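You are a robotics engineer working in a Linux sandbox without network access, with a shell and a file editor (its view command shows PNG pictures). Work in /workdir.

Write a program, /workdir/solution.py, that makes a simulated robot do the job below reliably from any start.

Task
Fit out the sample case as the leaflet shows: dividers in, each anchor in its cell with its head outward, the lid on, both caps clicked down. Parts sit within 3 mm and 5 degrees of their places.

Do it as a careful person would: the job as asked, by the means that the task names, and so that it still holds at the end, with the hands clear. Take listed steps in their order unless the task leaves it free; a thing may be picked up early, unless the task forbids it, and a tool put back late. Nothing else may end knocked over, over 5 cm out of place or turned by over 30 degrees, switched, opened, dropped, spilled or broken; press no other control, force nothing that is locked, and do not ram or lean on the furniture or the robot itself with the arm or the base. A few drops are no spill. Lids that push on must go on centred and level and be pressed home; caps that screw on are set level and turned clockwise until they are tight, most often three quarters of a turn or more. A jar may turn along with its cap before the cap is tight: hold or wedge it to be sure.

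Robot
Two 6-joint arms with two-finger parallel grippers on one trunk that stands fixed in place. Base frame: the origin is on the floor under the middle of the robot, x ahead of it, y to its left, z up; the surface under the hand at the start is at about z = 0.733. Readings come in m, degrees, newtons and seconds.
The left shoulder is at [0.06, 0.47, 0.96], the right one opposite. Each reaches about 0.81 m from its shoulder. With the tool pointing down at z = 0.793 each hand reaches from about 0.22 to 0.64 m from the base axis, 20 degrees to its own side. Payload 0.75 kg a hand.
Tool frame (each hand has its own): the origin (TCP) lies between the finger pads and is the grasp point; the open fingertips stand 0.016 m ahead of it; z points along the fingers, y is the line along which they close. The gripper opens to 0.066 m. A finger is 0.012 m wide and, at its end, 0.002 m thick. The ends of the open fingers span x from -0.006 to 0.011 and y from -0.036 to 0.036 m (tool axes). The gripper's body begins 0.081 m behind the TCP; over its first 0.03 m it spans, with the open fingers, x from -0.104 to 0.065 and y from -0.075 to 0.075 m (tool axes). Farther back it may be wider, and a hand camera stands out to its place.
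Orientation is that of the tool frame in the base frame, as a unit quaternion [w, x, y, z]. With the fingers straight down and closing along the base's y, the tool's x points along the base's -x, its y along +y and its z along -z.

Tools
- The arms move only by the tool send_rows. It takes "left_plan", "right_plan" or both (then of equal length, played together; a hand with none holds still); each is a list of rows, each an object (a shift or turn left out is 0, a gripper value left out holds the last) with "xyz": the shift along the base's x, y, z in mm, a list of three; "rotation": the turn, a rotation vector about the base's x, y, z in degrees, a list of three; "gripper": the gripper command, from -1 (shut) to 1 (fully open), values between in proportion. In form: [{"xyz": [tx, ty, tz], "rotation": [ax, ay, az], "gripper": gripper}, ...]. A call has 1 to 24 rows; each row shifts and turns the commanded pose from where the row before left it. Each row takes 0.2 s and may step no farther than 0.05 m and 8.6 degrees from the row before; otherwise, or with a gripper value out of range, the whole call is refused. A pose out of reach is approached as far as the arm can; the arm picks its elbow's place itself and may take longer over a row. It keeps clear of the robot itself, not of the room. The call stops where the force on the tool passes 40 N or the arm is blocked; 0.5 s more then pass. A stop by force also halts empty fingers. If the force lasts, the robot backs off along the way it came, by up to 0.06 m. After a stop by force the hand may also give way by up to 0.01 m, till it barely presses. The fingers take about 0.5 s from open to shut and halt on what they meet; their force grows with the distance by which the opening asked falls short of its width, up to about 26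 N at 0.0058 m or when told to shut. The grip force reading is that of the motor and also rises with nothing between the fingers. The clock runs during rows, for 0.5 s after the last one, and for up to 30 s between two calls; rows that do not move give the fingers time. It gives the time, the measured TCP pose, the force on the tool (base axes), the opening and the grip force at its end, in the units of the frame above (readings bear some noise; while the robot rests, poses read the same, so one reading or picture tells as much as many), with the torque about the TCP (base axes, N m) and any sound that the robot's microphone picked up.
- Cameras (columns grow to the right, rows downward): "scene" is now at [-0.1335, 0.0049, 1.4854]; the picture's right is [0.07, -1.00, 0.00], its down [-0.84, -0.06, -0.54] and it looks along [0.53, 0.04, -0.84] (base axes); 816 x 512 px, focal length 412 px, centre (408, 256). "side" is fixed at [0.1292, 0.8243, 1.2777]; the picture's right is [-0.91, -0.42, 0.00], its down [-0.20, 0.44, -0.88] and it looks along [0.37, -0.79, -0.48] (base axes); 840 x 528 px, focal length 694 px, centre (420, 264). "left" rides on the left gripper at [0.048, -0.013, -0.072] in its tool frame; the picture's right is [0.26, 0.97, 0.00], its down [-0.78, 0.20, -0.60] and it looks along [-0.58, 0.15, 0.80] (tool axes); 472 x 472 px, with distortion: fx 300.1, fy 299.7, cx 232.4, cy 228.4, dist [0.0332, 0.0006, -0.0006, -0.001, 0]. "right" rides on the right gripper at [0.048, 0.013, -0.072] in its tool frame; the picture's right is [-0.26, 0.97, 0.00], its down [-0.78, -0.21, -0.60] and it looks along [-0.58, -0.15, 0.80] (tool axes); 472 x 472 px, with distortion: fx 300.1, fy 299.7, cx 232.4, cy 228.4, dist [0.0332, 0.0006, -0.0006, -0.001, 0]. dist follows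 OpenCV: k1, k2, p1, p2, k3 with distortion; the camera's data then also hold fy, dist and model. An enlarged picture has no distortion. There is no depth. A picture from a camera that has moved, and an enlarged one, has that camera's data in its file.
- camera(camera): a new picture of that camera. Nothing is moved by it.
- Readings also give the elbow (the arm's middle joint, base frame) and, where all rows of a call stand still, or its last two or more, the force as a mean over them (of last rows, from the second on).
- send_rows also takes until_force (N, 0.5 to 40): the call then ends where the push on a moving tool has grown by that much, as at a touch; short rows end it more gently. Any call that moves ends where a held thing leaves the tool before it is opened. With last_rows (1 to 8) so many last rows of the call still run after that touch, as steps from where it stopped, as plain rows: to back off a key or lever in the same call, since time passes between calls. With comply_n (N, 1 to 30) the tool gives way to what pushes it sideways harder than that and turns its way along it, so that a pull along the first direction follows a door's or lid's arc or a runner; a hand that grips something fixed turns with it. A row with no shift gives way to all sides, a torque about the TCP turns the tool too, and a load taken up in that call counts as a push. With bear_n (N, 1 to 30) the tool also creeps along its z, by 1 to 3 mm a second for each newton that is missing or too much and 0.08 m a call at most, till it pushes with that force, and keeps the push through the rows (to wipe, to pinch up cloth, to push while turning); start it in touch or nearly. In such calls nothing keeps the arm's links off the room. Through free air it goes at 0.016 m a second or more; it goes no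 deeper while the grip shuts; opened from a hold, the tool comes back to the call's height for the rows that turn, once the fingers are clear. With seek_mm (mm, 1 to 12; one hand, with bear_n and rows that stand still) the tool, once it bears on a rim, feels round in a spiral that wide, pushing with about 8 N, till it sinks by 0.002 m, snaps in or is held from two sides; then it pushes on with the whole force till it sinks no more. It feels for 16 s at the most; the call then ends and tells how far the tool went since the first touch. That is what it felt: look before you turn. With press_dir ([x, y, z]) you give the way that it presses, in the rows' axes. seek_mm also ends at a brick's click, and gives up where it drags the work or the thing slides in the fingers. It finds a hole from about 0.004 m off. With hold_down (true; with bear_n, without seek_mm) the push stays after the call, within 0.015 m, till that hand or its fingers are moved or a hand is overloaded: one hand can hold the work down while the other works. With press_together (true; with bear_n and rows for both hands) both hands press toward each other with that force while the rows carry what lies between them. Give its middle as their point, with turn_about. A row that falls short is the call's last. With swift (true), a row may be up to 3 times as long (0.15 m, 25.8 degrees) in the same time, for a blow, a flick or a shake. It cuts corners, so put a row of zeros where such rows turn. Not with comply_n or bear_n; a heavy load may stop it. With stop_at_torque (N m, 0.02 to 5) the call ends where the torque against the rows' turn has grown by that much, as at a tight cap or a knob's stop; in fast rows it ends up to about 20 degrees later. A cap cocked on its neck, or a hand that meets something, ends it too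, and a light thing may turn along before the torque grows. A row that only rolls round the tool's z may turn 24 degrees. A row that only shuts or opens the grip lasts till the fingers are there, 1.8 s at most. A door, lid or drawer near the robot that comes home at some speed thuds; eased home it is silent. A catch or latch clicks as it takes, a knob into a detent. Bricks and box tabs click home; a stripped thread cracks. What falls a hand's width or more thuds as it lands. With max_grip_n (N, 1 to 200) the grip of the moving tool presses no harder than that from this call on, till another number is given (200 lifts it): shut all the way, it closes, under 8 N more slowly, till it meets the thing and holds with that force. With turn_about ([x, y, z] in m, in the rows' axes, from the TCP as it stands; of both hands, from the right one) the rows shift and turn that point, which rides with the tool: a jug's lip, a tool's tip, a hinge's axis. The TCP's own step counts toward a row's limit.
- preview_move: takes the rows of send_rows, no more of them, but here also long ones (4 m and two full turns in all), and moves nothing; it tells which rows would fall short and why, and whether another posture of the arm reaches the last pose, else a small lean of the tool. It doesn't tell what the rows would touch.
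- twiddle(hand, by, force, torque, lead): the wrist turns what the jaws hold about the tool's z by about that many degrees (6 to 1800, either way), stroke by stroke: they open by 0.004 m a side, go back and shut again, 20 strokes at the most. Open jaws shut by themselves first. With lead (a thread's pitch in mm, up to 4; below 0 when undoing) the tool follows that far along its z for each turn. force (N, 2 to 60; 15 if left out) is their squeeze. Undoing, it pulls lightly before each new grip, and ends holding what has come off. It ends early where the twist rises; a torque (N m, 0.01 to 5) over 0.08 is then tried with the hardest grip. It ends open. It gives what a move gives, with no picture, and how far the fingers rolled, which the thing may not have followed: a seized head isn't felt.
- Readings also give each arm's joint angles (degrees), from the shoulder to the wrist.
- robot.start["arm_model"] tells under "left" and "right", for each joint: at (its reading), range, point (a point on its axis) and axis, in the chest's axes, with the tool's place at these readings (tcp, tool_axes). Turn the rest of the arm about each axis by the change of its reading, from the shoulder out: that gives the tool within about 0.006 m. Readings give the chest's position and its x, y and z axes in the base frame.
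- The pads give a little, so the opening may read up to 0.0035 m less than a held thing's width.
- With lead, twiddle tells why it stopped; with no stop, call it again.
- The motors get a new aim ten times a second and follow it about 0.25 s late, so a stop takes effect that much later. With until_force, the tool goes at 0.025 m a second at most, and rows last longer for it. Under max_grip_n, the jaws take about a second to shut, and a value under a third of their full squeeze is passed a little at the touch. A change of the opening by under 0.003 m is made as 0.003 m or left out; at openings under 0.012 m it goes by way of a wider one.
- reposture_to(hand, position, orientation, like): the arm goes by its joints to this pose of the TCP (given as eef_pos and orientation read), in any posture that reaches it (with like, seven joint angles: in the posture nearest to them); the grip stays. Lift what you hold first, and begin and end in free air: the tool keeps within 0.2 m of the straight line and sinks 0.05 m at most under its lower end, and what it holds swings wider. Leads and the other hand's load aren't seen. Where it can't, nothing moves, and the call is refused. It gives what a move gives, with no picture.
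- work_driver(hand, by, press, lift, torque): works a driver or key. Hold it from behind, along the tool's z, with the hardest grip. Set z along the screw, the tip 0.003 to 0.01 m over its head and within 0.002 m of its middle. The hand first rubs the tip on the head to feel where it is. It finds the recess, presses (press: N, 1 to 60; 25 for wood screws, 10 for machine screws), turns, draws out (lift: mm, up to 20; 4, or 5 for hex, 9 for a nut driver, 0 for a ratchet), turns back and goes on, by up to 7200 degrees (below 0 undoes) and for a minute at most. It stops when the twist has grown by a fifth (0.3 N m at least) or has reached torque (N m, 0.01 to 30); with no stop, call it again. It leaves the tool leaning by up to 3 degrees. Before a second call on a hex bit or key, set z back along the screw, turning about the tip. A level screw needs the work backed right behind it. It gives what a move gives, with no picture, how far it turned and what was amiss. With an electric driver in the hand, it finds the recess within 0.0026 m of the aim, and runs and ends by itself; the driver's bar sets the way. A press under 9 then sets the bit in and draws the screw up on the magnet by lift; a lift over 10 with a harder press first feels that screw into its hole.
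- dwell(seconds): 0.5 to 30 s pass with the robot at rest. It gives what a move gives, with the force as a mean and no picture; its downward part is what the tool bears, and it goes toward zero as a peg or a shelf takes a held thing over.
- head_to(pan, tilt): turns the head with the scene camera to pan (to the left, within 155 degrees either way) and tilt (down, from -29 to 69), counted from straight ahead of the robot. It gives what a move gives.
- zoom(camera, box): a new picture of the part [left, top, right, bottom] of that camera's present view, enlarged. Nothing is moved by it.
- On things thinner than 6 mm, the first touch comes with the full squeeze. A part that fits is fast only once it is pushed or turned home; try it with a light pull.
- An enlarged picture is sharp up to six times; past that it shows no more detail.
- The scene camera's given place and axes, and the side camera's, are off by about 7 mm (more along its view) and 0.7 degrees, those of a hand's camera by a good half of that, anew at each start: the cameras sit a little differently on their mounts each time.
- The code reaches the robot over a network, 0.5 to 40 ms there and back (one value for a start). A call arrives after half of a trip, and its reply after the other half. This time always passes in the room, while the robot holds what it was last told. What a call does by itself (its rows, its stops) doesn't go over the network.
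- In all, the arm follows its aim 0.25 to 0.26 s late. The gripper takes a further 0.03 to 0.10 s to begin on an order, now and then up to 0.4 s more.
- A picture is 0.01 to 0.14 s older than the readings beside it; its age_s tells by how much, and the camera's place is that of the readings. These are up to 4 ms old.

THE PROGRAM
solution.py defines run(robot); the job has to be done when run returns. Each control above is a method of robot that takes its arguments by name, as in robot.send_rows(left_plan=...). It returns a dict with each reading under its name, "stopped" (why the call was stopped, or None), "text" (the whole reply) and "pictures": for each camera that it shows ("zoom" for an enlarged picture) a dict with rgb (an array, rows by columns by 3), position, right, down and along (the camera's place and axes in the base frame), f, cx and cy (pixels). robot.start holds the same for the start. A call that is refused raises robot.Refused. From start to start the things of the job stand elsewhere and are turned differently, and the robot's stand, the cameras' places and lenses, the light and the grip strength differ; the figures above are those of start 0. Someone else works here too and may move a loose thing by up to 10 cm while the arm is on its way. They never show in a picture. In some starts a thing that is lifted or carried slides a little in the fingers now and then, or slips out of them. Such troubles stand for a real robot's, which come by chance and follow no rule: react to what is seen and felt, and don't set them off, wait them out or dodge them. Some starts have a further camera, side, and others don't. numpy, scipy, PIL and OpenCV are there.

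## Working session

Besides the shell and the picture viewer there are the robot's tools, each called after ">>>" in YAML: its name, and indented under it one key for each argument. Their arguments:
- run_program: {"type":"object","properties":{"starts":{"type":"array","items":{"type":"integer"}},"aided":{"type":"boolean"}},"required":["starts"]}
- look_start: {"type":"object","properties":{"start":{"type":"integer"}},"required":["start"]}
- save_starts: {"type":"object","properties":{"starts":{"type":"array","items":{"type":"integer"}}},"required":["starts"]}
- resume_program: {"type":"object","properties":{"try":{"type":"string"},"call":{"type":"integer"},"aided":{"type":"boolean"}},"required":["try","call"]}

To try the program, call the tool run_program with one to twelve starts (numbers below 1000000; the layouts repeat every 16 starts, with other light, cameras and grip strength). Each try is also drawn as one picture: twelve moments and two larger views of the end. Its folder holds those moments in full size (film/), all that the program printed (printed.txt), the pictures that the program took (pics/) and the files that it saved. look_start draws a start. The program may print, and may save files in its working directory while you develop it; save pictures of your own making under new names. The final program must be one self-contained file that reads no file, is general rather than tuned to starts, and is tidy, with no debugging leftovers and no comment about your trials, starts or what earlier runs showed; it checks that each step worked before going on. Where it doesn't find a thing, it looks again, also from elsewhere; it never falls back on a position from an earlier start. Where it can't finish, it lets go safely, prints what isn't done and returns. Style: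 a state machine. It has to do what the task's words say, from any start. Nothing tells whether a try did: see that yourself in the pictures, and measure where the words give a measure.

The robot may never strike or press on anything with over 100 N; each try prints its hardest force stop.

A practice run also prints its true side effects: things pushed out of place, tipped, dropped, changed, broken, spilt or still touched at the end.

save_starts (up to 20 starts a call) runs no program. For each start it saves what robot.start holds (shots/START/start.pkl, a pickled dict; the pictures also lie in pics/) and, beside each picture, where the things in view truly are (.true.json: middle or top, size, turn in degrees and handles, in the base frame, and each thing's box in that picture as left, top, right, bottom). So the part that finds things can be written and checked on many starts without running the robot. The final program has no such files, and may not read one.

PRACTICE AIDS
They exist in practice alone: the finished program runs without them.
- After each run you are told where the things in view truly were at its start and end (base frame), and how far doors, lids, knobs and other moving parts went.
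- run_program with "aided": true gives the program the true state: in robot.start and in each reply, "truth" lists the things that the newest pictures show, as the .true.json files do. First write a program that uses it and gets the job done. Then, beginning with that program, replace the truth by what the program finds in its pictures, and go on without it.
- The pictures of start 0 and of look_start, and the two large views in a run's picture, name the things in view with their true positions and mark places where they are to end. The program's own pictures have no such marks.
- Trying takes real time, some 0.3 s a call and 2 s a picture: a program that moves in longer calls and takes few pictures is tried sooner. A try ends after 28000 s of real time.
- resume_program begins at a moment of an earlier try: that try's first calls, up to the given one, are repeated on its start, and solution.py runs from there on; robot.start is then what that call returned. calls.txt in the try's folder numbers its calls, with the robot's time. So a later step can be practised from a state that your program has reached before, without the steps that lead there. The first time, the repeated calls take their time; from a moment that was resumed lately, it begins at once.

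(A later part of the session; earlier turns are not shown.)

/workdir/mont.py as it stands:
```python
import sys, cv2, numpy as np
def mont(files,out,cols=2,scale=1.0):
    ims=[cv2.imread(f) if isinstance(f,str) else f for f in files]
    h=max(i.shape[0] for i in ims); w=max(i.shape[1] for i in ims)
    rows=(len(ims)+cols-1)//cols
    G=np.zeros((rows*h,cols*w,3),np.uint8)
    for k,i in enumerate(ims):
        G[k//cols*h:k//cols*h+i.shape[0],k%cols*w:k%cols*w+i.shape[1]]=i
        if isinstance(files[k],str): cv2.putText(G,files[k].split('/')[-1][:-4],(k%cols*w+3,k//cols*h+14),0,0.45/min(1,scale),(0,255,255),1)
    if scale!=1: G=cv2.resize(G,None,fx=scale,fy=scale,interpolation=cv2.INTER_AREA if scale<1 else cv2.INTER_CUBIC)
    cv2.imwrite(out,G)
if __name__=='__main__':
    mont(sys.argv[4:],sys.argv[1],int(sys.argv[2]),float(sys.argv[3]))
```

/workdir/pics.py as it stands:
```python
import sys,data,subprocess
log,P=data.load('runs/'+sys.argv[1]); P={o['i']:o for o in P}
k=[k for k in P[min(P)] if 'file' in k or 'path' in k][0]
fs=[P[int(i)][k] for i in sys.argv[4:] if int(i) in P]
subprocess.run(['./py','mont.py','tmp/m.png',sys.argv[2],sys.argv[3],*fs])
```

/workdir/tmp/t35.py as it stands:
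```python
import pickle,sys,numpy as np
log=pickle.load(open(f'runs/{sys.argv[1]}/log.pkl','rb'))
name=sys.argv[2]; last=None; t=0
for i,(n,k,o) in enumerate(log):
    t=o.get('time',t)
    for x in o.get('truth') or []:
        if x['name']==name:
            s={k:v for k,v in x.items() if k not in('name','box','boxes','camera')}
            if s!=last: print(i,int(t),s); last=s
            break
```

```bash
cd /workdir && sed -n '4,23p;41,62p;133,175p' runs/025_start116/printed.txt | cut -c1-170; ./py tmp/t35.py 025_start116 "red cross divider" | cut -c1-150 | sed -n 1,22p
```

```text
  27   40   go [291. 521. 296.] miss [-0.7 -0.2  0.1 -0.1  0.2  0. ]
  28   43   go [480. 380. 150.] miss [ 0.4 -0.2  0.9 -0.2 -0.6 -0. ]
  31   43 look l  0.79 0.94 0.00 0.79 0.94 0.00 dh [-4.7 -0.1  2.4 -2.1  0.6 -0.2]
  32   46   go [476. 380. 153.] miss [ 0.5  0.1  0.2  0.1 -0.1 -0. ]
  33   51   go [380. 200. 140.] miss [-1.2 -0.3  0.8  0.2  0.4  0.1]
  35   51 look l  0.78 0.90 0.00 0.78 0.90 0.00 dh [4.1 0.8 1.2 0.4 0.3 0.1]
  36   53   go [383. 200. 142.] miss [-0.6  0.5  0.1  0.2  0.1 -0.1]
  37   57   go [400. 120. 140.] miss [-0.  -0.3  0.9  0.1  0.1  0.1]
  39   57 look l  0.86 0.93 0.00 0.86 0.93 0.00 dh [-0.7  0.4 -0.3 -0.2 -0.  -0. ]
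  41   66   go [290. 520. 300.] miss [-0.7 -0.7  2.8  0.4 -0.4  0.1]
  42   68   go [ 289. -520.  301.] miss [0. 0. 0. 0. 0. 0.]
  43   72   go [ 480. -380.  150.] miss [ 1.1 -0.5 -3.8  0.1  0.3  0. ]
  46   72 look r  0.93 0.97 0.00 0.93 0.97 0.00 dh [-0.4 -3.  12.3 -1.7 -1.   5.1]
  47   77   go [ 481. -383.  158.] miss [ 0.   0.   0.  -0.2 -0.  -0.1]
  48   82   go [ 380. -200.  140.] miss [ 0.7 -1.3 -1.1  0.3 -0.1  0. ]
  50   82 look r  0.91 0.97 0.00 0.91 0.97 0.00 dh [-5.9  7.7 -0.5  0.6  0.3 -0.7]
  51   84   go [ 375. -194.  138.] miss [ 0.9  0.6 -0.1  0.2 -0.1 -0. ]
  52   88   go [ 400. -120.  140.] miss [ 1.3 -1.  -0.2 -0.2 -0.1  0. ]
  54   88 look r  0.93 0.92 0.00 0.93 0.92 0.00 dh [ 3.   1.5 -0.4  0.3 -0.7 -0. ]
  56   98   go [ 290. -520.  300.] miss [-1.3  0.8  2.6 -0.1 -0.7  0.3]
  84  133 ASIDE first cap right [ 359. -119.    9.] [-0.  0.] [ 370. -500.    0.] roll -0
  86  144   go [290. 520. 300.] miss [-0.7 -0.8  2.2  0.2 -0.1 -0.3]
  87  146   go [ 291. -525.  304.] miss [ 0.2  0.8 -2.4  0.4  0.6 -0.1]
  89  156   go [ 359. -124.   55.] miss [ 0.2  0.7  1.1  0.1 -0.2  0. ]
  91  156 look r first cap 0.94 0.90 0.00 0.90 1.00 0.00 dh [ 0.8 -1.4  0.6  0.1 -0.   0.2]
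  92  159   go [ 360. -124.   23.] miss [ 0.3  0.4  0.6 -0.   0.  -0.1]
  94  159 look r first cap 0.92 0.89 0.00 0.89 0.00 0.00 dh [-0.3 -0.3  0.4  0.1  0.   0. ]
  95  160   go [ 360. -124.   23.] miss [ 0.3  0.3 -0.5  0.   0.1 -0.1]
  97  160 look r first cap 0.94 0.90 0.00 0.95 0.00 0.00 dh [ 0.   0.2  0.   0.1 -0.  -0. ]
  98  162   gap 0 -> 0.0 19.2
Setback: the right hand has not got hold of the first cap.
  99  164   go [ 361. -123.   57.] miss [ 0.   0.2  0.4 -0.1  0.1 -0.1]
 101  174   go [ 290. -520.  300.] miss [-0.6  1.1  1.7 -0.2 -0.4  0.2]
 110  174 SURVEY missing [] case [548. -27.] 100 True 100.0
 110  174 ASIDE first cap right [376. -41.   9.] [0. 0.] [ 380. -500.    0.] roll 0
 111  181   go [ 292. -524.  303.] miss [-0.1 -0.2 -3.3  0.3  0.6 -0. ]
 113  191   go [376. -46.  55.] miss [ 0.1 -1.9  1.1 -0.1  0.1 -0.1]
 115  191 look r first cap 0.89 0.91 0.00 0.89 1.00 0.00 dh [-0.3  0.4 -1.5 -0.3 -0.  -0. ]
 116  194   go [376. -47.  23.] miss [ 0.4 -0.3  0.6 -0.  -0.1  0.2]
 118  194 look r first cap 0.86 0.89 0.00 0.79 0.00 0.00 dh [-0.6 -0.1  0.2 -0.  -0.1 -0.1]
 119  196   gap 0 -> 0.0 19.7
Setback: the right hand has not got hold of the first cap.
 242  351 SEAT cross divider right [ 0. -0.] roll -0
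 243  356   go [ 292. -525.  305.] miss [ 0.2 -0.1 -0.3  0.1  0.1  0. ]
 245  365   go [ 385. -366.   72.] miss [-0.7 -0.9 -3.3  0.  -0.1  0.1]
 247  365 look r cross divider 0.97 0.95 0.00 0.95 0.90 0.00 dh [ 1.   2.7  0.8  0.3 -0.8 -0.1]
 248  368   go [ 385. -366.   40.] miss [-0.1 -0.  -2.2  0.1 -0.3  0.2]
 249  370   go [ 385. -366.   40.] miss [ 1.4  0.3  0.8  0.  -0.3 -0.2]
 250  371   go [ 385. -366.   40.] miss [-0.5 -0.3 -0.5 -0.1  0.   0. ]
 252  371 look r cross divider 0.89 0.95 0.00 0.97 0.88 0.00 dh [-0.3 -0.3  0.5  0.2 -0.1  0. ]
 253  372   gap 0 -> 2.2 25.1
 254  374   go [ 383. -367.   65.] miss [ 1.3 -0.6  0.9 -0.1 -0.6  0.2]
 255  376   go [ 385. -368.  121.] miss [ 0.9 -0.4 -0.1 -0.  -0.3 -0. ]
 258  391   go [325.  31.  79.] miss [ 1.   0.4  0.3  0.2 -0.2  0. ]
 261  391 look r cross divider 0.39 0.95 0.82 0.00 0.00 0.88 dh [-0.8 -3.1 -2.4 -0.3  0.2  0.1] grip [ 2.4  1.3  3.5  1.2  0.3 -0.4]
 262  396   go [323.  33.  74.] miss [-0.4  0.6 -0.  -0.  -0.  -0. ]
 265  396 look r cross divider 0.36 0.94 0.84 0.00 0.00 0.86 dh [-0.   0.  -0.4 -0.   0.1  0.1] grip [ 2.3  2.1  3.9  1.9  0.8 -0.8]
 266  403   go [323.  34.  65.] miss [-0.8 -0.5  1.   0.1  0.   0.3]
 269  403 look r cross divider 0.30 0.94 0.82 0.00 0.00 0.88 dh [-0.1  0.  -0.2 -0.   0.   0. ] grip [ 2.5  2.7  4.   2.4  1.  -1.2]
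 269  403   sink (32.0, 25.0) [-0.7  0.6 26.2 -0.7 -1.4 25.5]
 270  408   go [323.  35.  60.] miss [-0.7  2.3  7.1  0.5 -0.1 -0.1]
 273  408 look r cross divider 0.34 0.94 0.82 0.00 0.00 0.88 dh [ 0.2  0.  -0.2 -0.   0.  -0. ] grip [ 2.3  3.2  4.5  2.5  1.6 -1.2]
 273  408   sink (19.0,) [-0.6  1.8 26.8 -0.6  2.1 24.7]
 274  414   go [322.  37.  73.] miss [ 0.1 -0.  -2.6 -0.2  0.   0.1]
 277  414 look r cross divider 0.36 0.94 0.81 0.00 0.00 0.86 dh [ 0.   0.  -0.1 -0.  -0.   0. ] grip [ 2.6  3.3  4.4  2.6  1.5 -1.4]
 278  419   go [323.  36.  75.] miss [ 0.7  0.5 -0.9  0.2 -0.2  0.2]
 279  420   go [323.  36.  75.] miss [ 1.1  0.2  0.5 -0.1 -0.1 -0.1]
 280  422   go [323.  36.  75.] miss [-0.5 -1.8 -3.6 -0.3  0.1 -0.2]
 281  423   go [323.  36.  75.] miss [ 0.8  0.7  1.5  0.1 -0.1 -0.1]
 284  423 look r cross divider 0.39 0.94 0.80 0.00 0.00 0.83 dh [ 0.1  0.  -0.1 -0.   0.  -0. ] grip [ 2.7  3.6  4.6  2.8  1.4 -1.5]
 285  429   go [323.  36.  66.] miss [ 0.3  0.5  1.2  0.1 -0.2  0.1]
 288  429 look r cross divider 0.33 0.94 0.82 0.00 0.00 0.88 dh [-0.3  0.   0.1 -0.   0.   0. ] grip [ 2.8  3.8  4.7  3.   1.4 -1.7]
 288  429   sink (32.0, 25.0) [ 0.2  1.1 26.7  0.2  0.2 25.9]
 289  435   go [323.  36.  60.] miss [-0.1  2.4  5.8  0.6 -0.1  0.2]
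 292  435 look r cross divider 0.33 0.94 0.82 0.00 0.00 0.88 dh [ 0.  0. -0. -0.  0. -0.] grip [ 2.5  4.   4.5  3.   2.3 -1.7]
 292  435   sink (19.0,) [-0.   2.8 27.2 -0.   2.5 24.1]
 293  441   go [323.  39.  73.] miss [ 0.1 -0.2 -0.9 -0.  -0.1  0.1]
 296  441 look r cross divider 0.38 0.94 0.79 0.00 0.00 0.83 dh [ 0.1  0.  -0.1 -0.  -0.  -0. ] grip [ 2.8  4.1  4.6  2.9  2.1 -1.7]
 297  446   go [323.  37.  75.] miss [-1.4  1.5  0.1 -0.  -0.3  0. ]
 298  447   go [323.  37.  75.] miss [-1.1 -0.5 -1.2 -0.4  0.3  0.1]
 299  449   go [323.  37.  75.] miss [-0.6 -0.2 -2.4 -0.   0.1  0. ]
 300  450   go [323.  37.  75.] miss [-0.2  0.5  1.3 -0.   0.   0. ]
 303  450 look r cross divider 0.41 0.94 0.82 0.00 0.00 0.84 dh [ 0.1 -0.2 -0.3 -0.  -0.   0. ] grip [ 2.8  4.1  4.5  3.   2.1 -1.7]
 304  457   go [323.  37.  66.] miss [-0.6 -1.1 -0.6 -0.2  0.   0. ]
 307  457 look r cross divider 0.32 0.94 0.81 0.00 0.00 0.89 dh [-0.1  0.2  0.1 -0.  -0.   0. ] grip [ 2.8  4.   4.8  3.1  2.1 -1.9]
0 0 {'centre': [0.389, -0.324, 0.751], 'size': [0.182, 0.003, 0.029], 'yaw': -96.0, 'tilt': 0, 'foot_top_z': [0.737, 0.766]}
253 372 {'centre': [0.386, -0.324, 0.751], 'size': [0.182, 0.003, 0.029], 'yaw': -97.0, 'tilt': 1, 'foot_top_z': [0.737, 0.766]}
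254 374 {'centre': [0.387, -0.324, 0.777], 'size': [0.182, 0.003, 0.029], 'yaw': -96.0, 'tilt': 0, 'foot_top_z': [0.762, 0.792]}
255 376 {'centre': [0.388, -0.325, 0.832], 'size': [0.182, 0.003, 0.029], 'yaw': -96.0, 'tilt': 0, 'foot_top_z': [0.817, 0.846]}
256 381 {'centre': [0.32, -0.219, 0.829], 'size': [0.182, 0.003, 0.029], 'yaw': 17.0, 'tilt': 0, 'foot_top_z': [0.814, 0.845]}
257 387 {'centre': [0.366, -0.06, 0.83], 'size': [0.182, 0.003, 0.029], 'yaw': 137.0, 'tilt': 0, 'foot_top_z': [0.815, 0.845]}
258 390 {'centre': [0.369, 0.032, 0.788], 'size': [0.182, 0.003, 0.029], 'yaw': 180.0, 'tilt': 0, 'foot_top_z': [0.773, 0.802]}
262 396 {'centre': [0.367, 0.036, 0.785], 'size': [0.182, 0.003, 0.029], 'yaw': 179.0, 'tilt': 1, 'foot_top_z': [0.77, 0.8]}
266 402 {'centre': [0.366, 0.036, 0.778], 'size': [0.182, 0.003, 0.029], 'yaw': 179.0, 'tilt': 2, 'foot_top_z': [0.762, 0.793]}
270 408 {'centre': [0.366, 0.038, 0.778], 'size': [0.182, 0.003, 0.029], 'yaw': 178.0, 'tilt': 2, 'foot_top_z': [0.762, 0.793]}
274 413 {'centre': [0.367, 0.039, 0.782], 'size': [0.182, 0.003, 0.029], 'yaw': 178.0, 'tilt': 2, 'foot_top_z': [0.767, 0.797]}
278 418 {'centre': [0.368, 0.038, 0.785], 'size': [0.182, 0.003, 0.029], 'yaw': 178.0, 'tilt': 2, 'foot_top_z': [0.769, 0.801]}
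279 420 {'centre': [0.368, 0.037, 0.787], 'size': [0.182, 0.003, 0.029], 'yaw': 178.0, 'tilt': 3, 'foot_top_z': [0.771, 0.802]}
280 421 {'centre': [0.366, 0.035, 0.782], 'size': [0.182, 0.003, 0.029], 'yaw': 178.0, 'tilt': 3, 'foot_top_z': [0.766, 0.799]}
281 422 {'centre': [0.368, 0.038, 0.787], 'size': [0.182, 0.003, 0.029], 'yaw': 178.0, 'tilt': 3, 'foot_top_z': [0.772, 0.803]}
285 429 {'centre': [0.367, 0.038, 0.779], 'size': [0.182, 0.003, 0.029], 'yaw': 178.0, 'tilt': 3, 'foot_top_z': [0.763, 0.794]}
289 435 {'centre': [0.367, 0.04, 0.778], 'size': [0.182, 0.003, 0.029], 'yaw': 177.0, 'tilt': 2, 'foot_top_z': [0.763, 0.793]}
293 440 {'centre': [0.367, 0.04, 0.784], 'size': [0.182, 0.003, 0.029], 'yaw': 178.0, 'tilt': 2, 'foot_top_z': [0.769, 0.799]}
297 446 {'centre': [0.366, 0.04, 0.787], 'size': [0.182, 0.003, 0.029], 'yaw': 178.0, 'tilt': 3, 'foot_top_z': [0.771, 0.802]}
298 447 {'centre': [0.366, 0.037, 0.785], 'size': [0.182, 0.003, 0.029], 'yaw': 178.0, 'tilt': 3, 'foot_top_z': [0.768, 0.801]}
299 448 {'centre': [0.366, 0.038, 0.784], 'size': [0.182, 0.003, 0.029], 'yaw': 178.0, 'tilt': 3, 'foot_top_z': [0.768, 0.8]}
300 450 {'centre': [0.367, 0.038, 0.788], 'size': [0.182, 0.003, 0.029], 'yaw': 178.0, 'tilt': 3, 'foot_top_z': [0.771, 0.804]}
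```

```bash
cd /workdir && ./py mont.py tmp/m.png 1 1.0 runs/025_start116/o0097.jpg runs/025_start116/o0261.jpg runs/025_start116/o0252.jpg && ./py pics.py 025_start116 3 0.8 44 && cp tmp/m.png tmp/m2.png && ./py mont.py tmp/m.png 1 1.0 runs/025_start116/o0097.jpg runs/025_start116/o0261.jpg runs/025_start116/o0252.jpg
```

```text
(no output)
```

View /workdir/tmp/m.png

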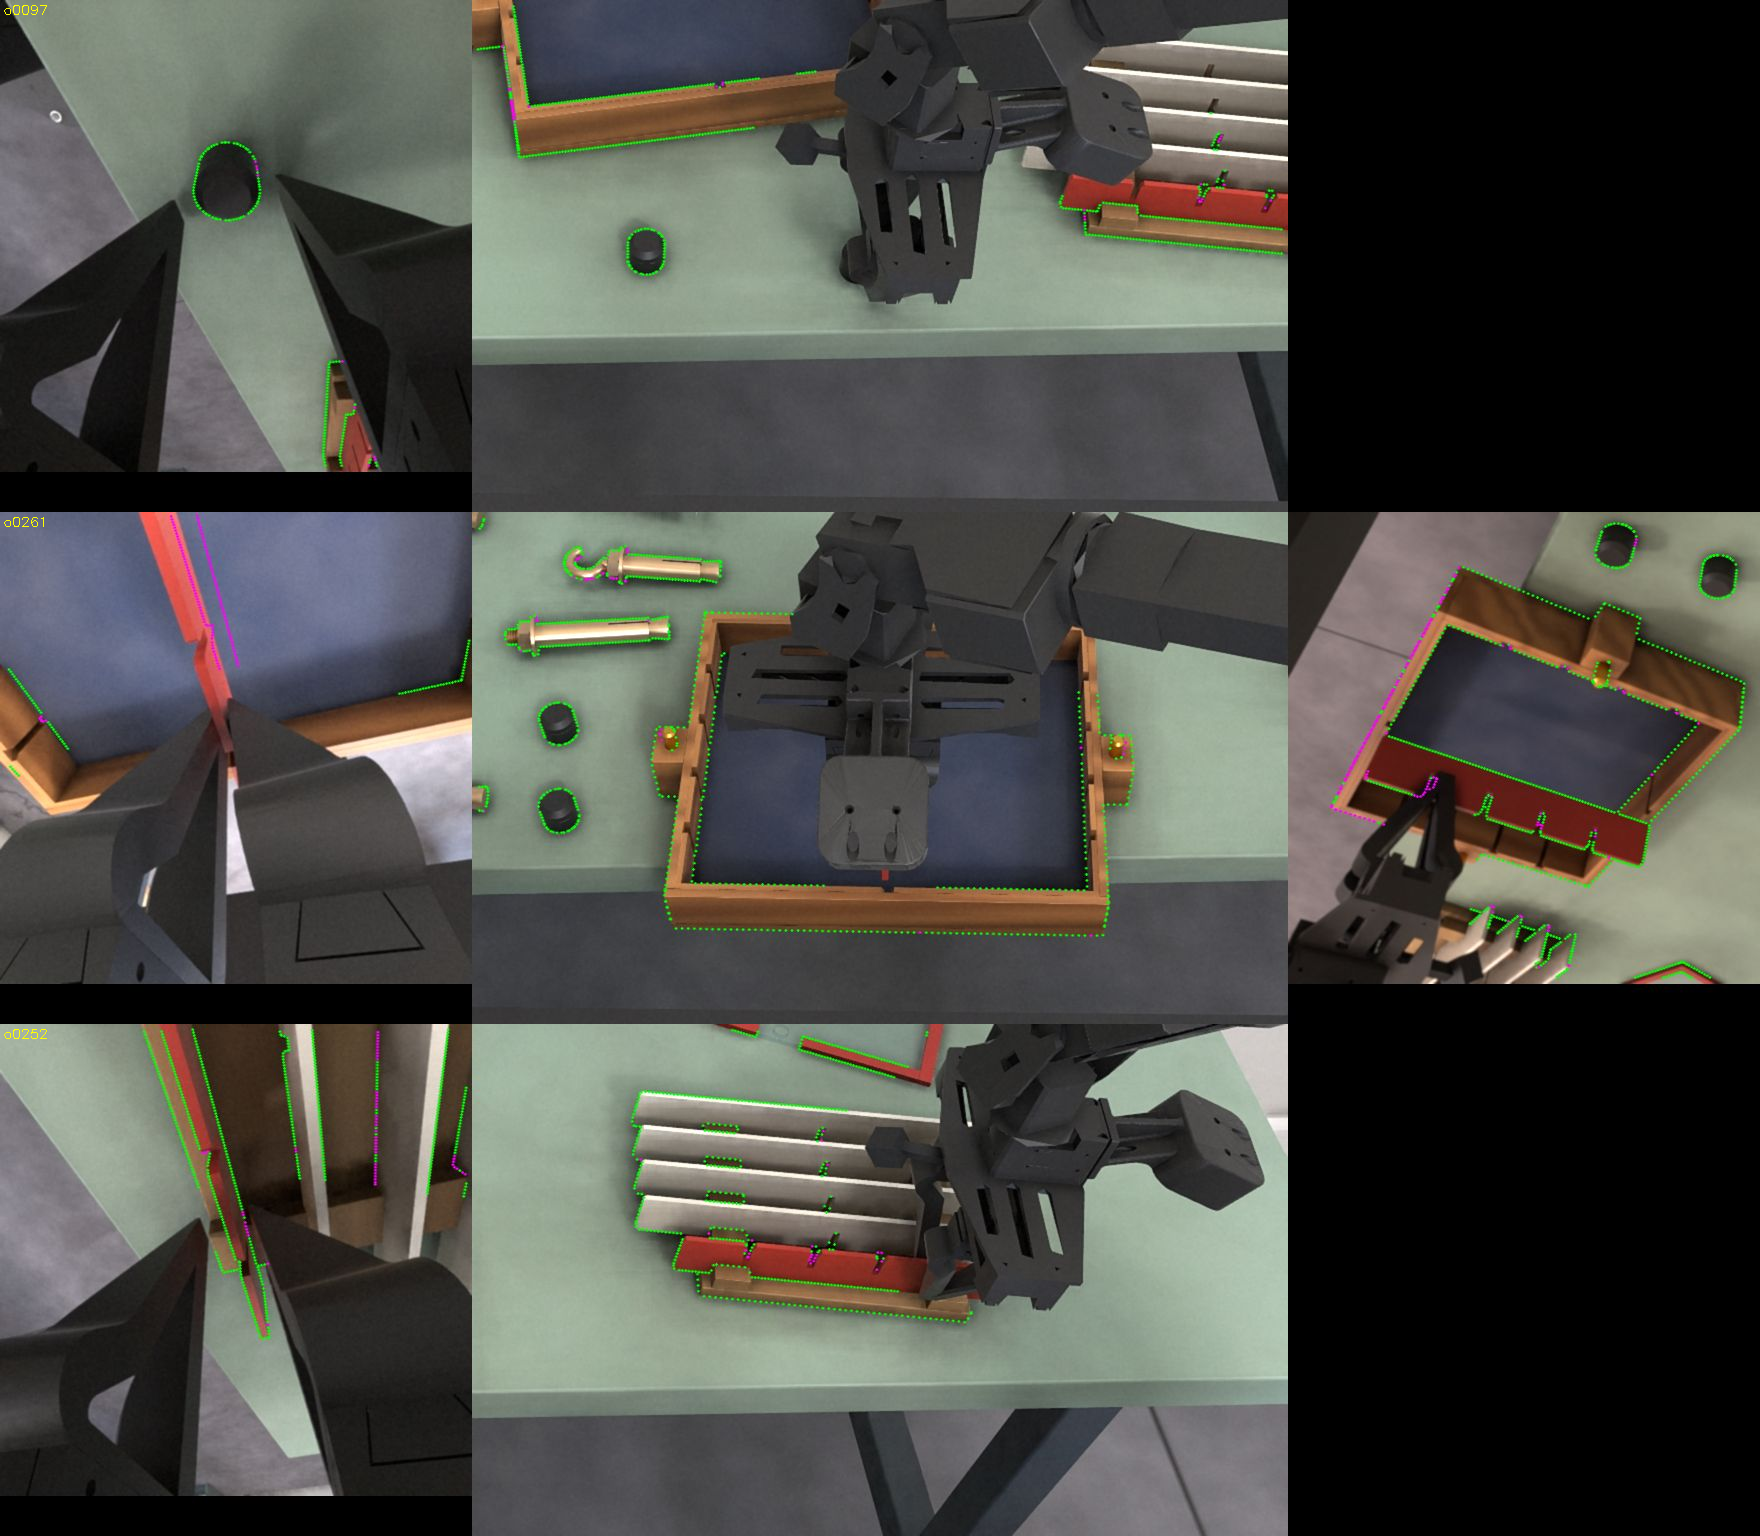

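```bash
cd /workdir && cat replay.py && cat src/30_vision.py
```

```text
"""Replay(run).at(i): bench as it was before the look whose last picture is log entry i"""
from core import *; import core, data, pickle, copy
exec(open('/workdir/dev.py').read().split('def tpose')[0]); exec('def frames_of' + open('/workdir/dev.py').read().split('def frames_of')[1].split('def snap')[0])
class Replay:
    class Refused(Exception): pass
    def __init__(s, run):
        s.log, P = data.load(run); s.P = {o['i']: o for o in P}; s.start = dict(s.log[0][2]); s.start['pictures'] = {c: dict(p, rgb=np.zeros(p['shape'])) for c, p in s.start['pictures'].items()}
        s.snaps = {i: o['snap'][-1] for i, (n, k, o) in enumerate(s.log) if 'snap' in o}; s.i = 0
        s.link = Link(s); s.b = b = Bench(s.link, [Arm(s.link, k) for k in ('left', 'right')])
    def head_to(s, **k): return s.start
    def zoom(s, camera, box):
        s.i = min(i for i in s.P if i > s.i and s.P[i]['cam'] == camera); return dict(pictures={'zoom': data.pic(s.P[s.i])})
    def at(s, i):
        s.i = i = max(k for k in s.snaps if k < i); S = s.snaps[i]; F = frames_of(s.b); s.link.readings = s.P[min(k for k in s.P if k > i)]['last']
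        for n, (pose, par, found, tint) in S['frames'].items(): F[n].pose, F[n].parent, F[n].found, F[n].table_tint = pose, F.get(par), found, tint
        for a in s.b.arms:
            c = a.calibration; c.errors, c.covariance, a.correction, h = S['arms'][a.side]; a.plan = Plan(a, F[h], None, None, True) if h else None; a.calibrated = True; c.chain = c.given.adjusted(c.errors); c.sightings = []
        s.b.table = S['table']; w = S['what']; s.what = w
        if w[0] == 'look': s.arm, s.part = s.b.arms[w[1] == 'right'], F.get(w[2])
        return s.b
    def look(s, i): s.at(i); return s.b.look(s.arm, s.part, *s.what[3], **s.what[4])
# --------------------------------------------------------------------------------------------- vision

# Per colour, counted from the table's green: mean log(red / green), log(blue / green) and log(brightness),
# their standard deviations, and the correlation of the first two.
PALETTE = np.array([
    [0.00, 0.00, -0.10, 0.032, 0.042, 0.35, -0.45],
    [0.46, -0.29, -0.42, 0.065, 0.080, 0.40, -0.3],
    [0.04, 0.29, -0.70, 0.045, 0.060, 0.35, -0.6],
    [1.00, -0.08, -0.55, 0.200, 0.070, 0.40, -0.2],
    [0.15, 0.025, -0.05, 0.040, 0.040, 0.45, -0.4],
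    [0.12, 0.10, -1.05, 0.045, 0.055, 0.30, -0.3],
    [0.27, -0.14, 0.00, 0.070, 0.070, 0.40, -0.5],
    [0.085, 0.12, 0.15, 0.045, 0.045, 0.38, 0.1],
    [0.45, -0.93, -0.45, 0.140, 0.250, 0.45, -0.7],
    [0.335, -0.215, -0.75, 0.045, 0.055, 0.35, -0.4],
    [0.11, 0.07, 0.35, 0.045, 0.050, 0.35, -0.3],
])
# In the case's narrow cells there is deep shade, and the metals mirror the wood.
CELL_PALETTE = PALETTE.copy()
CELL_PALETTE[[FELT, WHITE, GOLD, SILVER]] = [
    [0.14, 0.16, -1.80, 0.070, 0.080, 0.45, -0.6],
    [0.19, 0.03, -0.60, 0.050, 0.040, 0.30, -0.4],
    [0.62, -0.55, -0.45, 0.090, 0.120, 0.35, -0.7],
    [0.30, -0.10, -0.20, 0.110, 0.120, 0.35, -0.85],
]
# The lid's pane lays a grey veil over what is behind it.
PANE_PALETTE = PALETTE.copy()
PANE_PALETTE[[TABLE, WOOD, FELT, RED, WHITE, GOLD, SILVER, BRASS, RACK]] = [
    [0.03, 0.08, -0.25, 0.045, 0.045, 0.25, -0.3],
    [0.20, 0.02, -0.38, 0.050, 0.050, 0.22, -0.5],
    [0.09, 0.10, -0.52, 0.030, 0.045, 0.18, -0.5],
    [0.43, 0.04, -0.20, 0.120, 0.045, 0.25, 0.0],
    [0.08, 0.08, -0.10, 0.030, 0.045, 0.35, -0.5],
    [0.18, -0.05, -0.05, 0.040, 0.055, 0.25, -0.5],
    [0.03, 0.12, 0.20, 0.040, 0.055, 0.30, -0.5],
    [0.27, -0.20, -0.30, 0.060, 0.150, 0.25, -0.5],
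    [0.20, 0.00, -0.35, 0.050, 0.055, 0.25, -0.5],
]
EDGE_MARGIN = 3  # pixels from an edge at which the colours of its sides are read
EDGE_DOUBT = 2.2, 1.1  # in pixels and in mm, for a point whose neighbours share its errors
MIRROR_DEPTH = 6  # pixels along its outline in which silver may mirror the table


def tints(rgb):
    """log(red / green), log(blue / green) and log(brightness)."""
    logs = np.log(rgb + 8.0)
    return np.stack([logs[..., 0] - logs[..., 1], logs[..., 2] - logs[..., 1],
                     np.log(rgb.mean(axis=-1) + 8.0)], axis=-1)


def unlikeness(tint, colour):
    """The squared distance of tints from a row of a palette, in standard deviations."""
    model = colour.astype(np.float32)
    z, rho = (tint - model[..., :3]) / model[..., 3:6], model[..., 6]
    return (z[..., 0] ** 2 - 2 * rho * z[..., 0] * z[..., 1] + z[..., 1] ** 2) / (1 - rho ** 2) + z[..., 2] ** 2


class Camera(Frame):
    """A camera's frame (x right, y down, z ahead) and the tint in which it sees the table."""

    def __init__(self, name, picture, pose, parent=None):
        super().__init__(pose, parent)
        self.name, self.f = name, picture["f"]
        self.centre = np.array([picture["cx"], picture["cy"]])
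        self.size = np.array(picture["rgb"].shape[1::-1])
        self.table_tint = None

    def box_around(self, points):
        """The part of the camera's full view that holds the points, or None if they are out of view."""
        local = apply(inverse(self.world()), points)
        pixels = local[:, :2] / np.maximum(local[:, 2:], 10) * self.f + self.centre
        low, high = np.maximum(pixels.min(axis=0), 0), np.minimum(pixels.max(axis=0), self.size)
        if np.any(high <= low):
            return None
        half = self.size * np.max(np.r_[(high - low) / self.size, 1 / 6]) / 2
        middle = np.clip((low + high) / 2, half, self.size - half)
        return [int(round(v)) for v in np.r_[middle - half, middle + half]]


def given_pose(picture):
    """The camera's pose in the base frame, as the robot tells it."""
    axes = np.column_stack([picture["right"], picture["down"], picture["along"]])
    return pose_of(np.array(picture["position"]) * 1000, Rotation.from_matrix(axes).as_matrix())


class View:
    """A picture without distortion, and the camera that took it."""

    def __init__(self, camera, picture):
        self.camera, self.f = camera, picture["f"]
        self.centre = np.array([picture["cx"], picture["cy"]]) - 0.5
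        self.rgb = cv2.GaussianBlur(np.asarray(picture["rgb"], np.float32), (0, 0), 0.7)
        self.size = np.array(self.rgb.shape[1::-1])
        self.table_tint = camera.table_tint = self.find_table_tint(camera.table_tint)

    def find_table_tint(self, guess):
        """The commonest green of the picture, or the green that is nearest to the guess."""
        tint = tints(cv2.resize(self.rgb, None, fx=0.125, fy=0.125, interpolation=cv2.INTER_AREA)).reshape(-1, 3)
        tint = tint[(np.abs(tint[:, 0] + tint[:, 1] + 0.21) < 0.09) & (tint[:, 0] < 0.03) & (tint[:, 2] > np.log(45))]
        if guess is None:
            guesses = np.vstack([[-0.1, -0.1, np.log(120)], tint[::8]])
            guess = guesses[np.argmax((np.linalg.norm(guesses[:, None, :2] - tint[:, :2], axis=2) < 0.02).sum(axis=1))]
        for radius in (0.05, 0.03):
            near = np.linalg.norm(tint[:, :2] - guess[:2], axis=1) < radius
            if near.sum() > 60:
                guess = np.median(tint[near], axis=0)
        return guess

    def tints(self, rgb):
        return tints(rgb) - self.table_tint.astype(np.float32)

    def pixels(self, local):
        return local[..., :2] / np.maximum(local[..., 2:], 1e-3) * self.f + self.centre

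    def project(self, points):
        return self.pixels(apply(inverse(self.camera.world()), points))

    def scale_at(self, body):
        """About how many pixels a mm of a body takes up."""
        return self.f / max(norm(body.world()[:3, 3] - self.camera.world()[:3, 3]), 90)

    def rays(self, pixels):
        return np.column_stack([(pixels - self.centre) / self.f, np.ones(len(pixels))])

    def contains(self, pixels, margin=0):
        return np.all((pixels >= margin) & (pixels <= self.size - 1 - margin), axis=-1)

    def sample(self, pixels):
        pixels = pixels.astype(np.float32)
        return cv2.remap(self.rgb, pixels[..., 0], pixels[..., 1], cv2.INTER_LINEAR, borderMode=cv2.BORDER_REPLICATE)

    def cast(self, pixels, bodies):
        """The depth and the colour that the models predict at the pixels, and whether that lies behind a pane."""
        rays, eye = self.rays(pixels), self.camera.world()
        depth, colour, pane_depth = np.full(len(rays), np.inf), np.full(len(rays), TABLE), np.inf
        for body in bodies:
            local = inverse(body.world()) @ eye
            its_depth, its_colour = body.shape.hit(local[:3, 3], rays @ local[:3, :3].T)
            nearer = its_depth < depth
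            depth[nearer], colour[nearer] = its_depth[nearer], its_colour[nearer]
            if body.pane:
                pane_depth = body.pane.hit(local[:3, 3], rays @ local[:3, :3].T)[0]
        return depth, colour, pane_depth < depth

    def silhouette(self, body, count):
        """Points spread along the silhouettes of a body's pieces (camera frame), and their outward normals."""
        shape, local = body.shape, inverse(self.camera.world()) @ body.world()
        facing = shape.planes @ inverse(local)[:, 3] > 0
        edges = shape.edges[facing[shape.edges[:, 2]] != facing[shape.edges[:, 3]]]
        a, b = apply(local, shape.points[edges[:, 0]]), apply(local, shape.points[edges[:, 1]])
        across = np.cross(a, b)
        across *= -np.sign(np.sum(across * apply(local, shape.middles[edges[:, 4]]), axis=1))[:, None]
        low, high = (5 - self.centre) / self.f, (self.size - 6 - self.centre) / self.f
        walls = np.array([[1, 0, -low[0]], [0, 1, -low[1]], [-1, 0, high[0]], [0, -1, high[1]]])
        at_a, rate = a @ walls.T, (b - a) @ walls.T + 1e-12
        begin = np.maximum(np.where(rate > 0, -at_a / rate, 0).max(axis=1), 0)
        end = np.minimum(np.where(rate < 0, -at_a / rate, 1).min(axis=1), 1)
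        seen = end > begin
        a, b, across = (a + (b - a) * begin[:, None])[seen], (a + (b - a) * end[:, None])[seen], across[seen]
        lengths = np.linalg.norm(self.pixels(b) - self.pixels(a), axis=1)
        spacing, ends = max(3.0, lengths.sum() / count), np.cumsum(lengths)
        marks = np.arange(spacing / 2, lengths.sum() - 1e-6, spacing)
        edge = np.searchsorted(ends, marks)
        share = ((ends[edge] - marks) / lengths[edge])[:, None]
        weight_a, weight_b = share / a[edge, 2:], (1 - share) / b[edge, 2:]
        normals = across[edge, :2] / (np.linalg.norm(across[edge, :2], axis=1, keepdims=True) + 1e-12)
        return (a[edge] * weight_a + b[edge] * weight_b) / (weight_a + weight_b), normals


class Outline:
    """The places where a view should show a body's edge, and the matching edges that it shows near them."""

    def __init__(self, view, body, bodies, reach):
        self.view, self.body, self.reach = view, body, int(np.ceil(reach))
        local, normals = view.silhouette(body, 1600 if len(body.shape.pieces) > 20 else 450)
        pixels = view.pixels(local)
        probes = [pixels + normals * offset for offset in (-EDGE_MARGIN, 0.4, EDGE_MARGIN + 1)]
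        depth, colour, veiled = (v.reshape(3, -1) for v in view.cast(np.vstack(probes), bodies))
        keep = ((depth[1] > local[:, 2] * (1 - 2 / view.f) - 0.5) & (colour[1] == colour[2])
                & (colour[0] != colour[2]) & np.isin(colour[0], body.shape.colours) & np.all(colour != UNKNOWN, axis=0))
        self.points = apply(inverse(body.world()) @ view.camera.world(), local[keep])
        self.pixels, self.normals = pixels[keep], normals[keep]
        self.colours, self.veiled = colour[::2, keep, None], veiled[::2, keep, None, None]
        self.count = int(keep.sum())
        self.offsets, self.quality = self.find_edges() if self.count else (None, None)
        self.misfit = np.full(self.count, np.inf)

    def find_edges(self):
        """Along each normal, the offsets of the three likeliest edges, and how likely they are."""
        margin, depth = EDGE_MARGIN, MIRROR_DEPTH if SILVER in self.body.shape.colours else 0
        steps = np.arange(-self.reach - margin - depth, self.reach + margin + 1)
        line = self.pixels[:, None] + steps[None, :, None] * self.normals[:, None]
        along = (self.normals[:, ::-1] * [1, -1])[:, None]
        rgb = np.mean([self.view.sample(line + along * k) for k in (-1.5, 0, 1.5)], axis=0)
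        tint = self.view.tints(rgb)
        plain, in_cell = (unlikeness(tint, np.where(self.veiled, PANE_PALETTE[self.colours], palette[self.colours]))
                          for palette in (PALETTE, CELL_PALETTE))
        as_inside, as_outside = np.minimum(plain, in_cell + 2)
        inward = 1 / (1 + ((as_inside + 3) / (as_outside + 3)) ** 2)
        within, without = inward / (1 + (as_inside / 30) ** 2), (1 - inward) / (1 + (as_outside / 30) ** 2)
        match = (np.max([within[:, k:k + 2 * self.reach + 1] for k in range(depth + 1)], axis=0)
                 * without[:, depth + 2 * margin:])
        change = rgb[:, depth + 2:] - rgb[:, depth:-2]
        change = np.linalg.norm(change - 0.7 * change.mean(axis=2, keepdims=True), axis=2)
        before, here, after = (change[:, margin - 1 + k:change.shape[1] - margin + 1 + k] for k in (-1, 0, 1))
        score = match * ((here >= before) & (here > after)) * here / (here + 6)
        best = np.argsort(-score, axis=1)[:, :3]
        fraction = (after - before) / (2 * np.maximum(2 * here - before - after, 1e-6))
        return best - self.reach + np.take_along_axis(fraction, best, 1), np.take_along_axis(score, best, 1)

    def common_shift(self):
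        """The offsets along the normals under the one shift in the picture that suits the most edges."""
        width = max(1.5, self.reach / 7)
        steps = np.arange(-7, 8) * self.reach / 7
        shifts = np.array([s for s in itertools.product(steps, steps) if norm(s) <= self.reach + 0.1])
        offsets = shifts @ self.normals.T
        votes = (self.quality / (1 + ((self.offsets - offsets[..., None]) / width) ** 2)).max(axis=2).sum(axis=1)
        return offsets[np.argmax(votes * (1 - 0.15 * np.linalg.norm(shifts, axis=1) / self.reach))]

    def equations(self, frames, width, expected=0.0):
        """The misfits in pixels, their weights, and how they change with small motions of the frames."""
        view, eye = self.view, self.view.camera.world()
        world = apply(self.body.world(), self.points)
        local = apply(inverse(eye), world)
        misfits = self.offsets - np.sum((view.pixels(local) - self.pixels) * self.normals, axis=1)[:, None]
        weights = self.quality * (self.quality > 0.08) / (1 + ((misfits.T - expected).T / width) ** 2) ** 2
        pick = np.arange(self.count), weights.argmax(axis=1)
        self.misfit = np.where(weights[pick] > 0, misfits[pick], np.inf)
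        slope = np.column_stack([self.normals, -np.sum(self.normals * local[:, :2], axis=1) / local[:, 2]])
        slope = (slope * view.f / local[:, 2:]) @ eye[:3, :3].T
        rows = np.zeros((self.count, 6 * len(frames)))
        for i, frame in enumerate(frames):
            sign = (frame in self.body.lineage()) - (frame in view.camera.lineage())
            if sign:
                pose = frame.world()
                rows[:, 6 * i:6 * i + 3] = sign * slope @ pose[:3, :3]
                rows[:, 6 * i + 3:6 * i + 6] = sign * np.cross(world - pose[:3, 3], slope) @ pose[:3, :3]
        return misfits[pick], weights[pick] / (EDGE_DOUBT[0] ** 2 + (EDGE_DOUBT[1] * view.scale_at(self.body)) ** 2), rows


class Fit:
    """Moves the free frames until the targets' outlines lie on the edges that the views show.

    free gives for each such frame how far it may be off, as standard deviations in its level axes.
    bodies are all that may be in the pictures. reach is how far off an edge is sought, in mm at the target.
    """

    def __init__(self, views, targets, bodies, free, reach):
        self.frames = list(free)
        self.before = [frame.pose for frame in self.frames]
        self.stiffness = block_diag(*[frame.level_axes().T @ np.diag(1 / np.maximum(free[frame], 1e-5) ** 2)
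                                      @ frame.level_axes() for frame in self.frames])
        self.information = self.stiffness
        reaches = [reach]
        while reaches[-1] > 1.6:
            reaches.append(reaches[-1] / 3)
        for stage, distance in enumerate(reaches):
            outlines = (Outline(view, body, bodies, np.clip(distance * view.scale_at(body), 4, 70))
                        for view in views for body in targets)
            self.outlines = [outline for outline in outlines if outline.count >= 4]
            if stage == 0 and reach > 2:
                self.step(0.3, [outline.common_shift() for outline in self.outlines])
            for width in (0.4, 0.25, 0.15, 0.1):
                self.step(width)

    def step(self, width, expected=None):
        local = [difference(inverse(before) @ frame.pose, np.eye(4)) for frame, before in zip(self.frames, self.before)]
        matrix, vector = self.stiffness.copy(), -self.stiffness @ np.concatenate(local)
        for i, outline in enumerate(self.outlines):
            misfits, weights, rows = outline.equations(self.frames, max(1.2, width * outline.reach),
                                                       0.0 if expected is None else expected[i])
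            matrix += rows.T @ (rows * weights[:, None])
            vector += rows.T @ (weights * misfits)
        self.information = matrix
        for frame, change in zip(self.frames, np.linalg.solve(matrix, vector).reshape(-1, 6)):
            frame.pose = frame.pose @ moved(np.eye(4), change)

    def misfits(self, body=None, camera=None):
        return np.concatenate([np.zeros(0)] + [o.misfit for o in self.outlines
                                               if body in (None, o.body) and camera in (None, o.view.camera)])

    def matches(self, body=None, camera=None):
        """How many points of the outline lie on an edge."""
        return int(np.sum(np.abs(self.misfits(body, camera)) < 1.5))

    def share(self, body=None, camera=None):
        """The share of the outline that lies on an edge."""
        return self.matches(body, camera) / max(len(self.misfits(body, camera)), 10)

    def covariance(self, frame):
        at = 6 * self.frames.index(frame)
        return np.linalg.inv(self.information)[at:at + 6, at:at + 6]

    def undo(self):
        for frame, pose in zip(self.frames, self.before):
            frame.pose = pose
```

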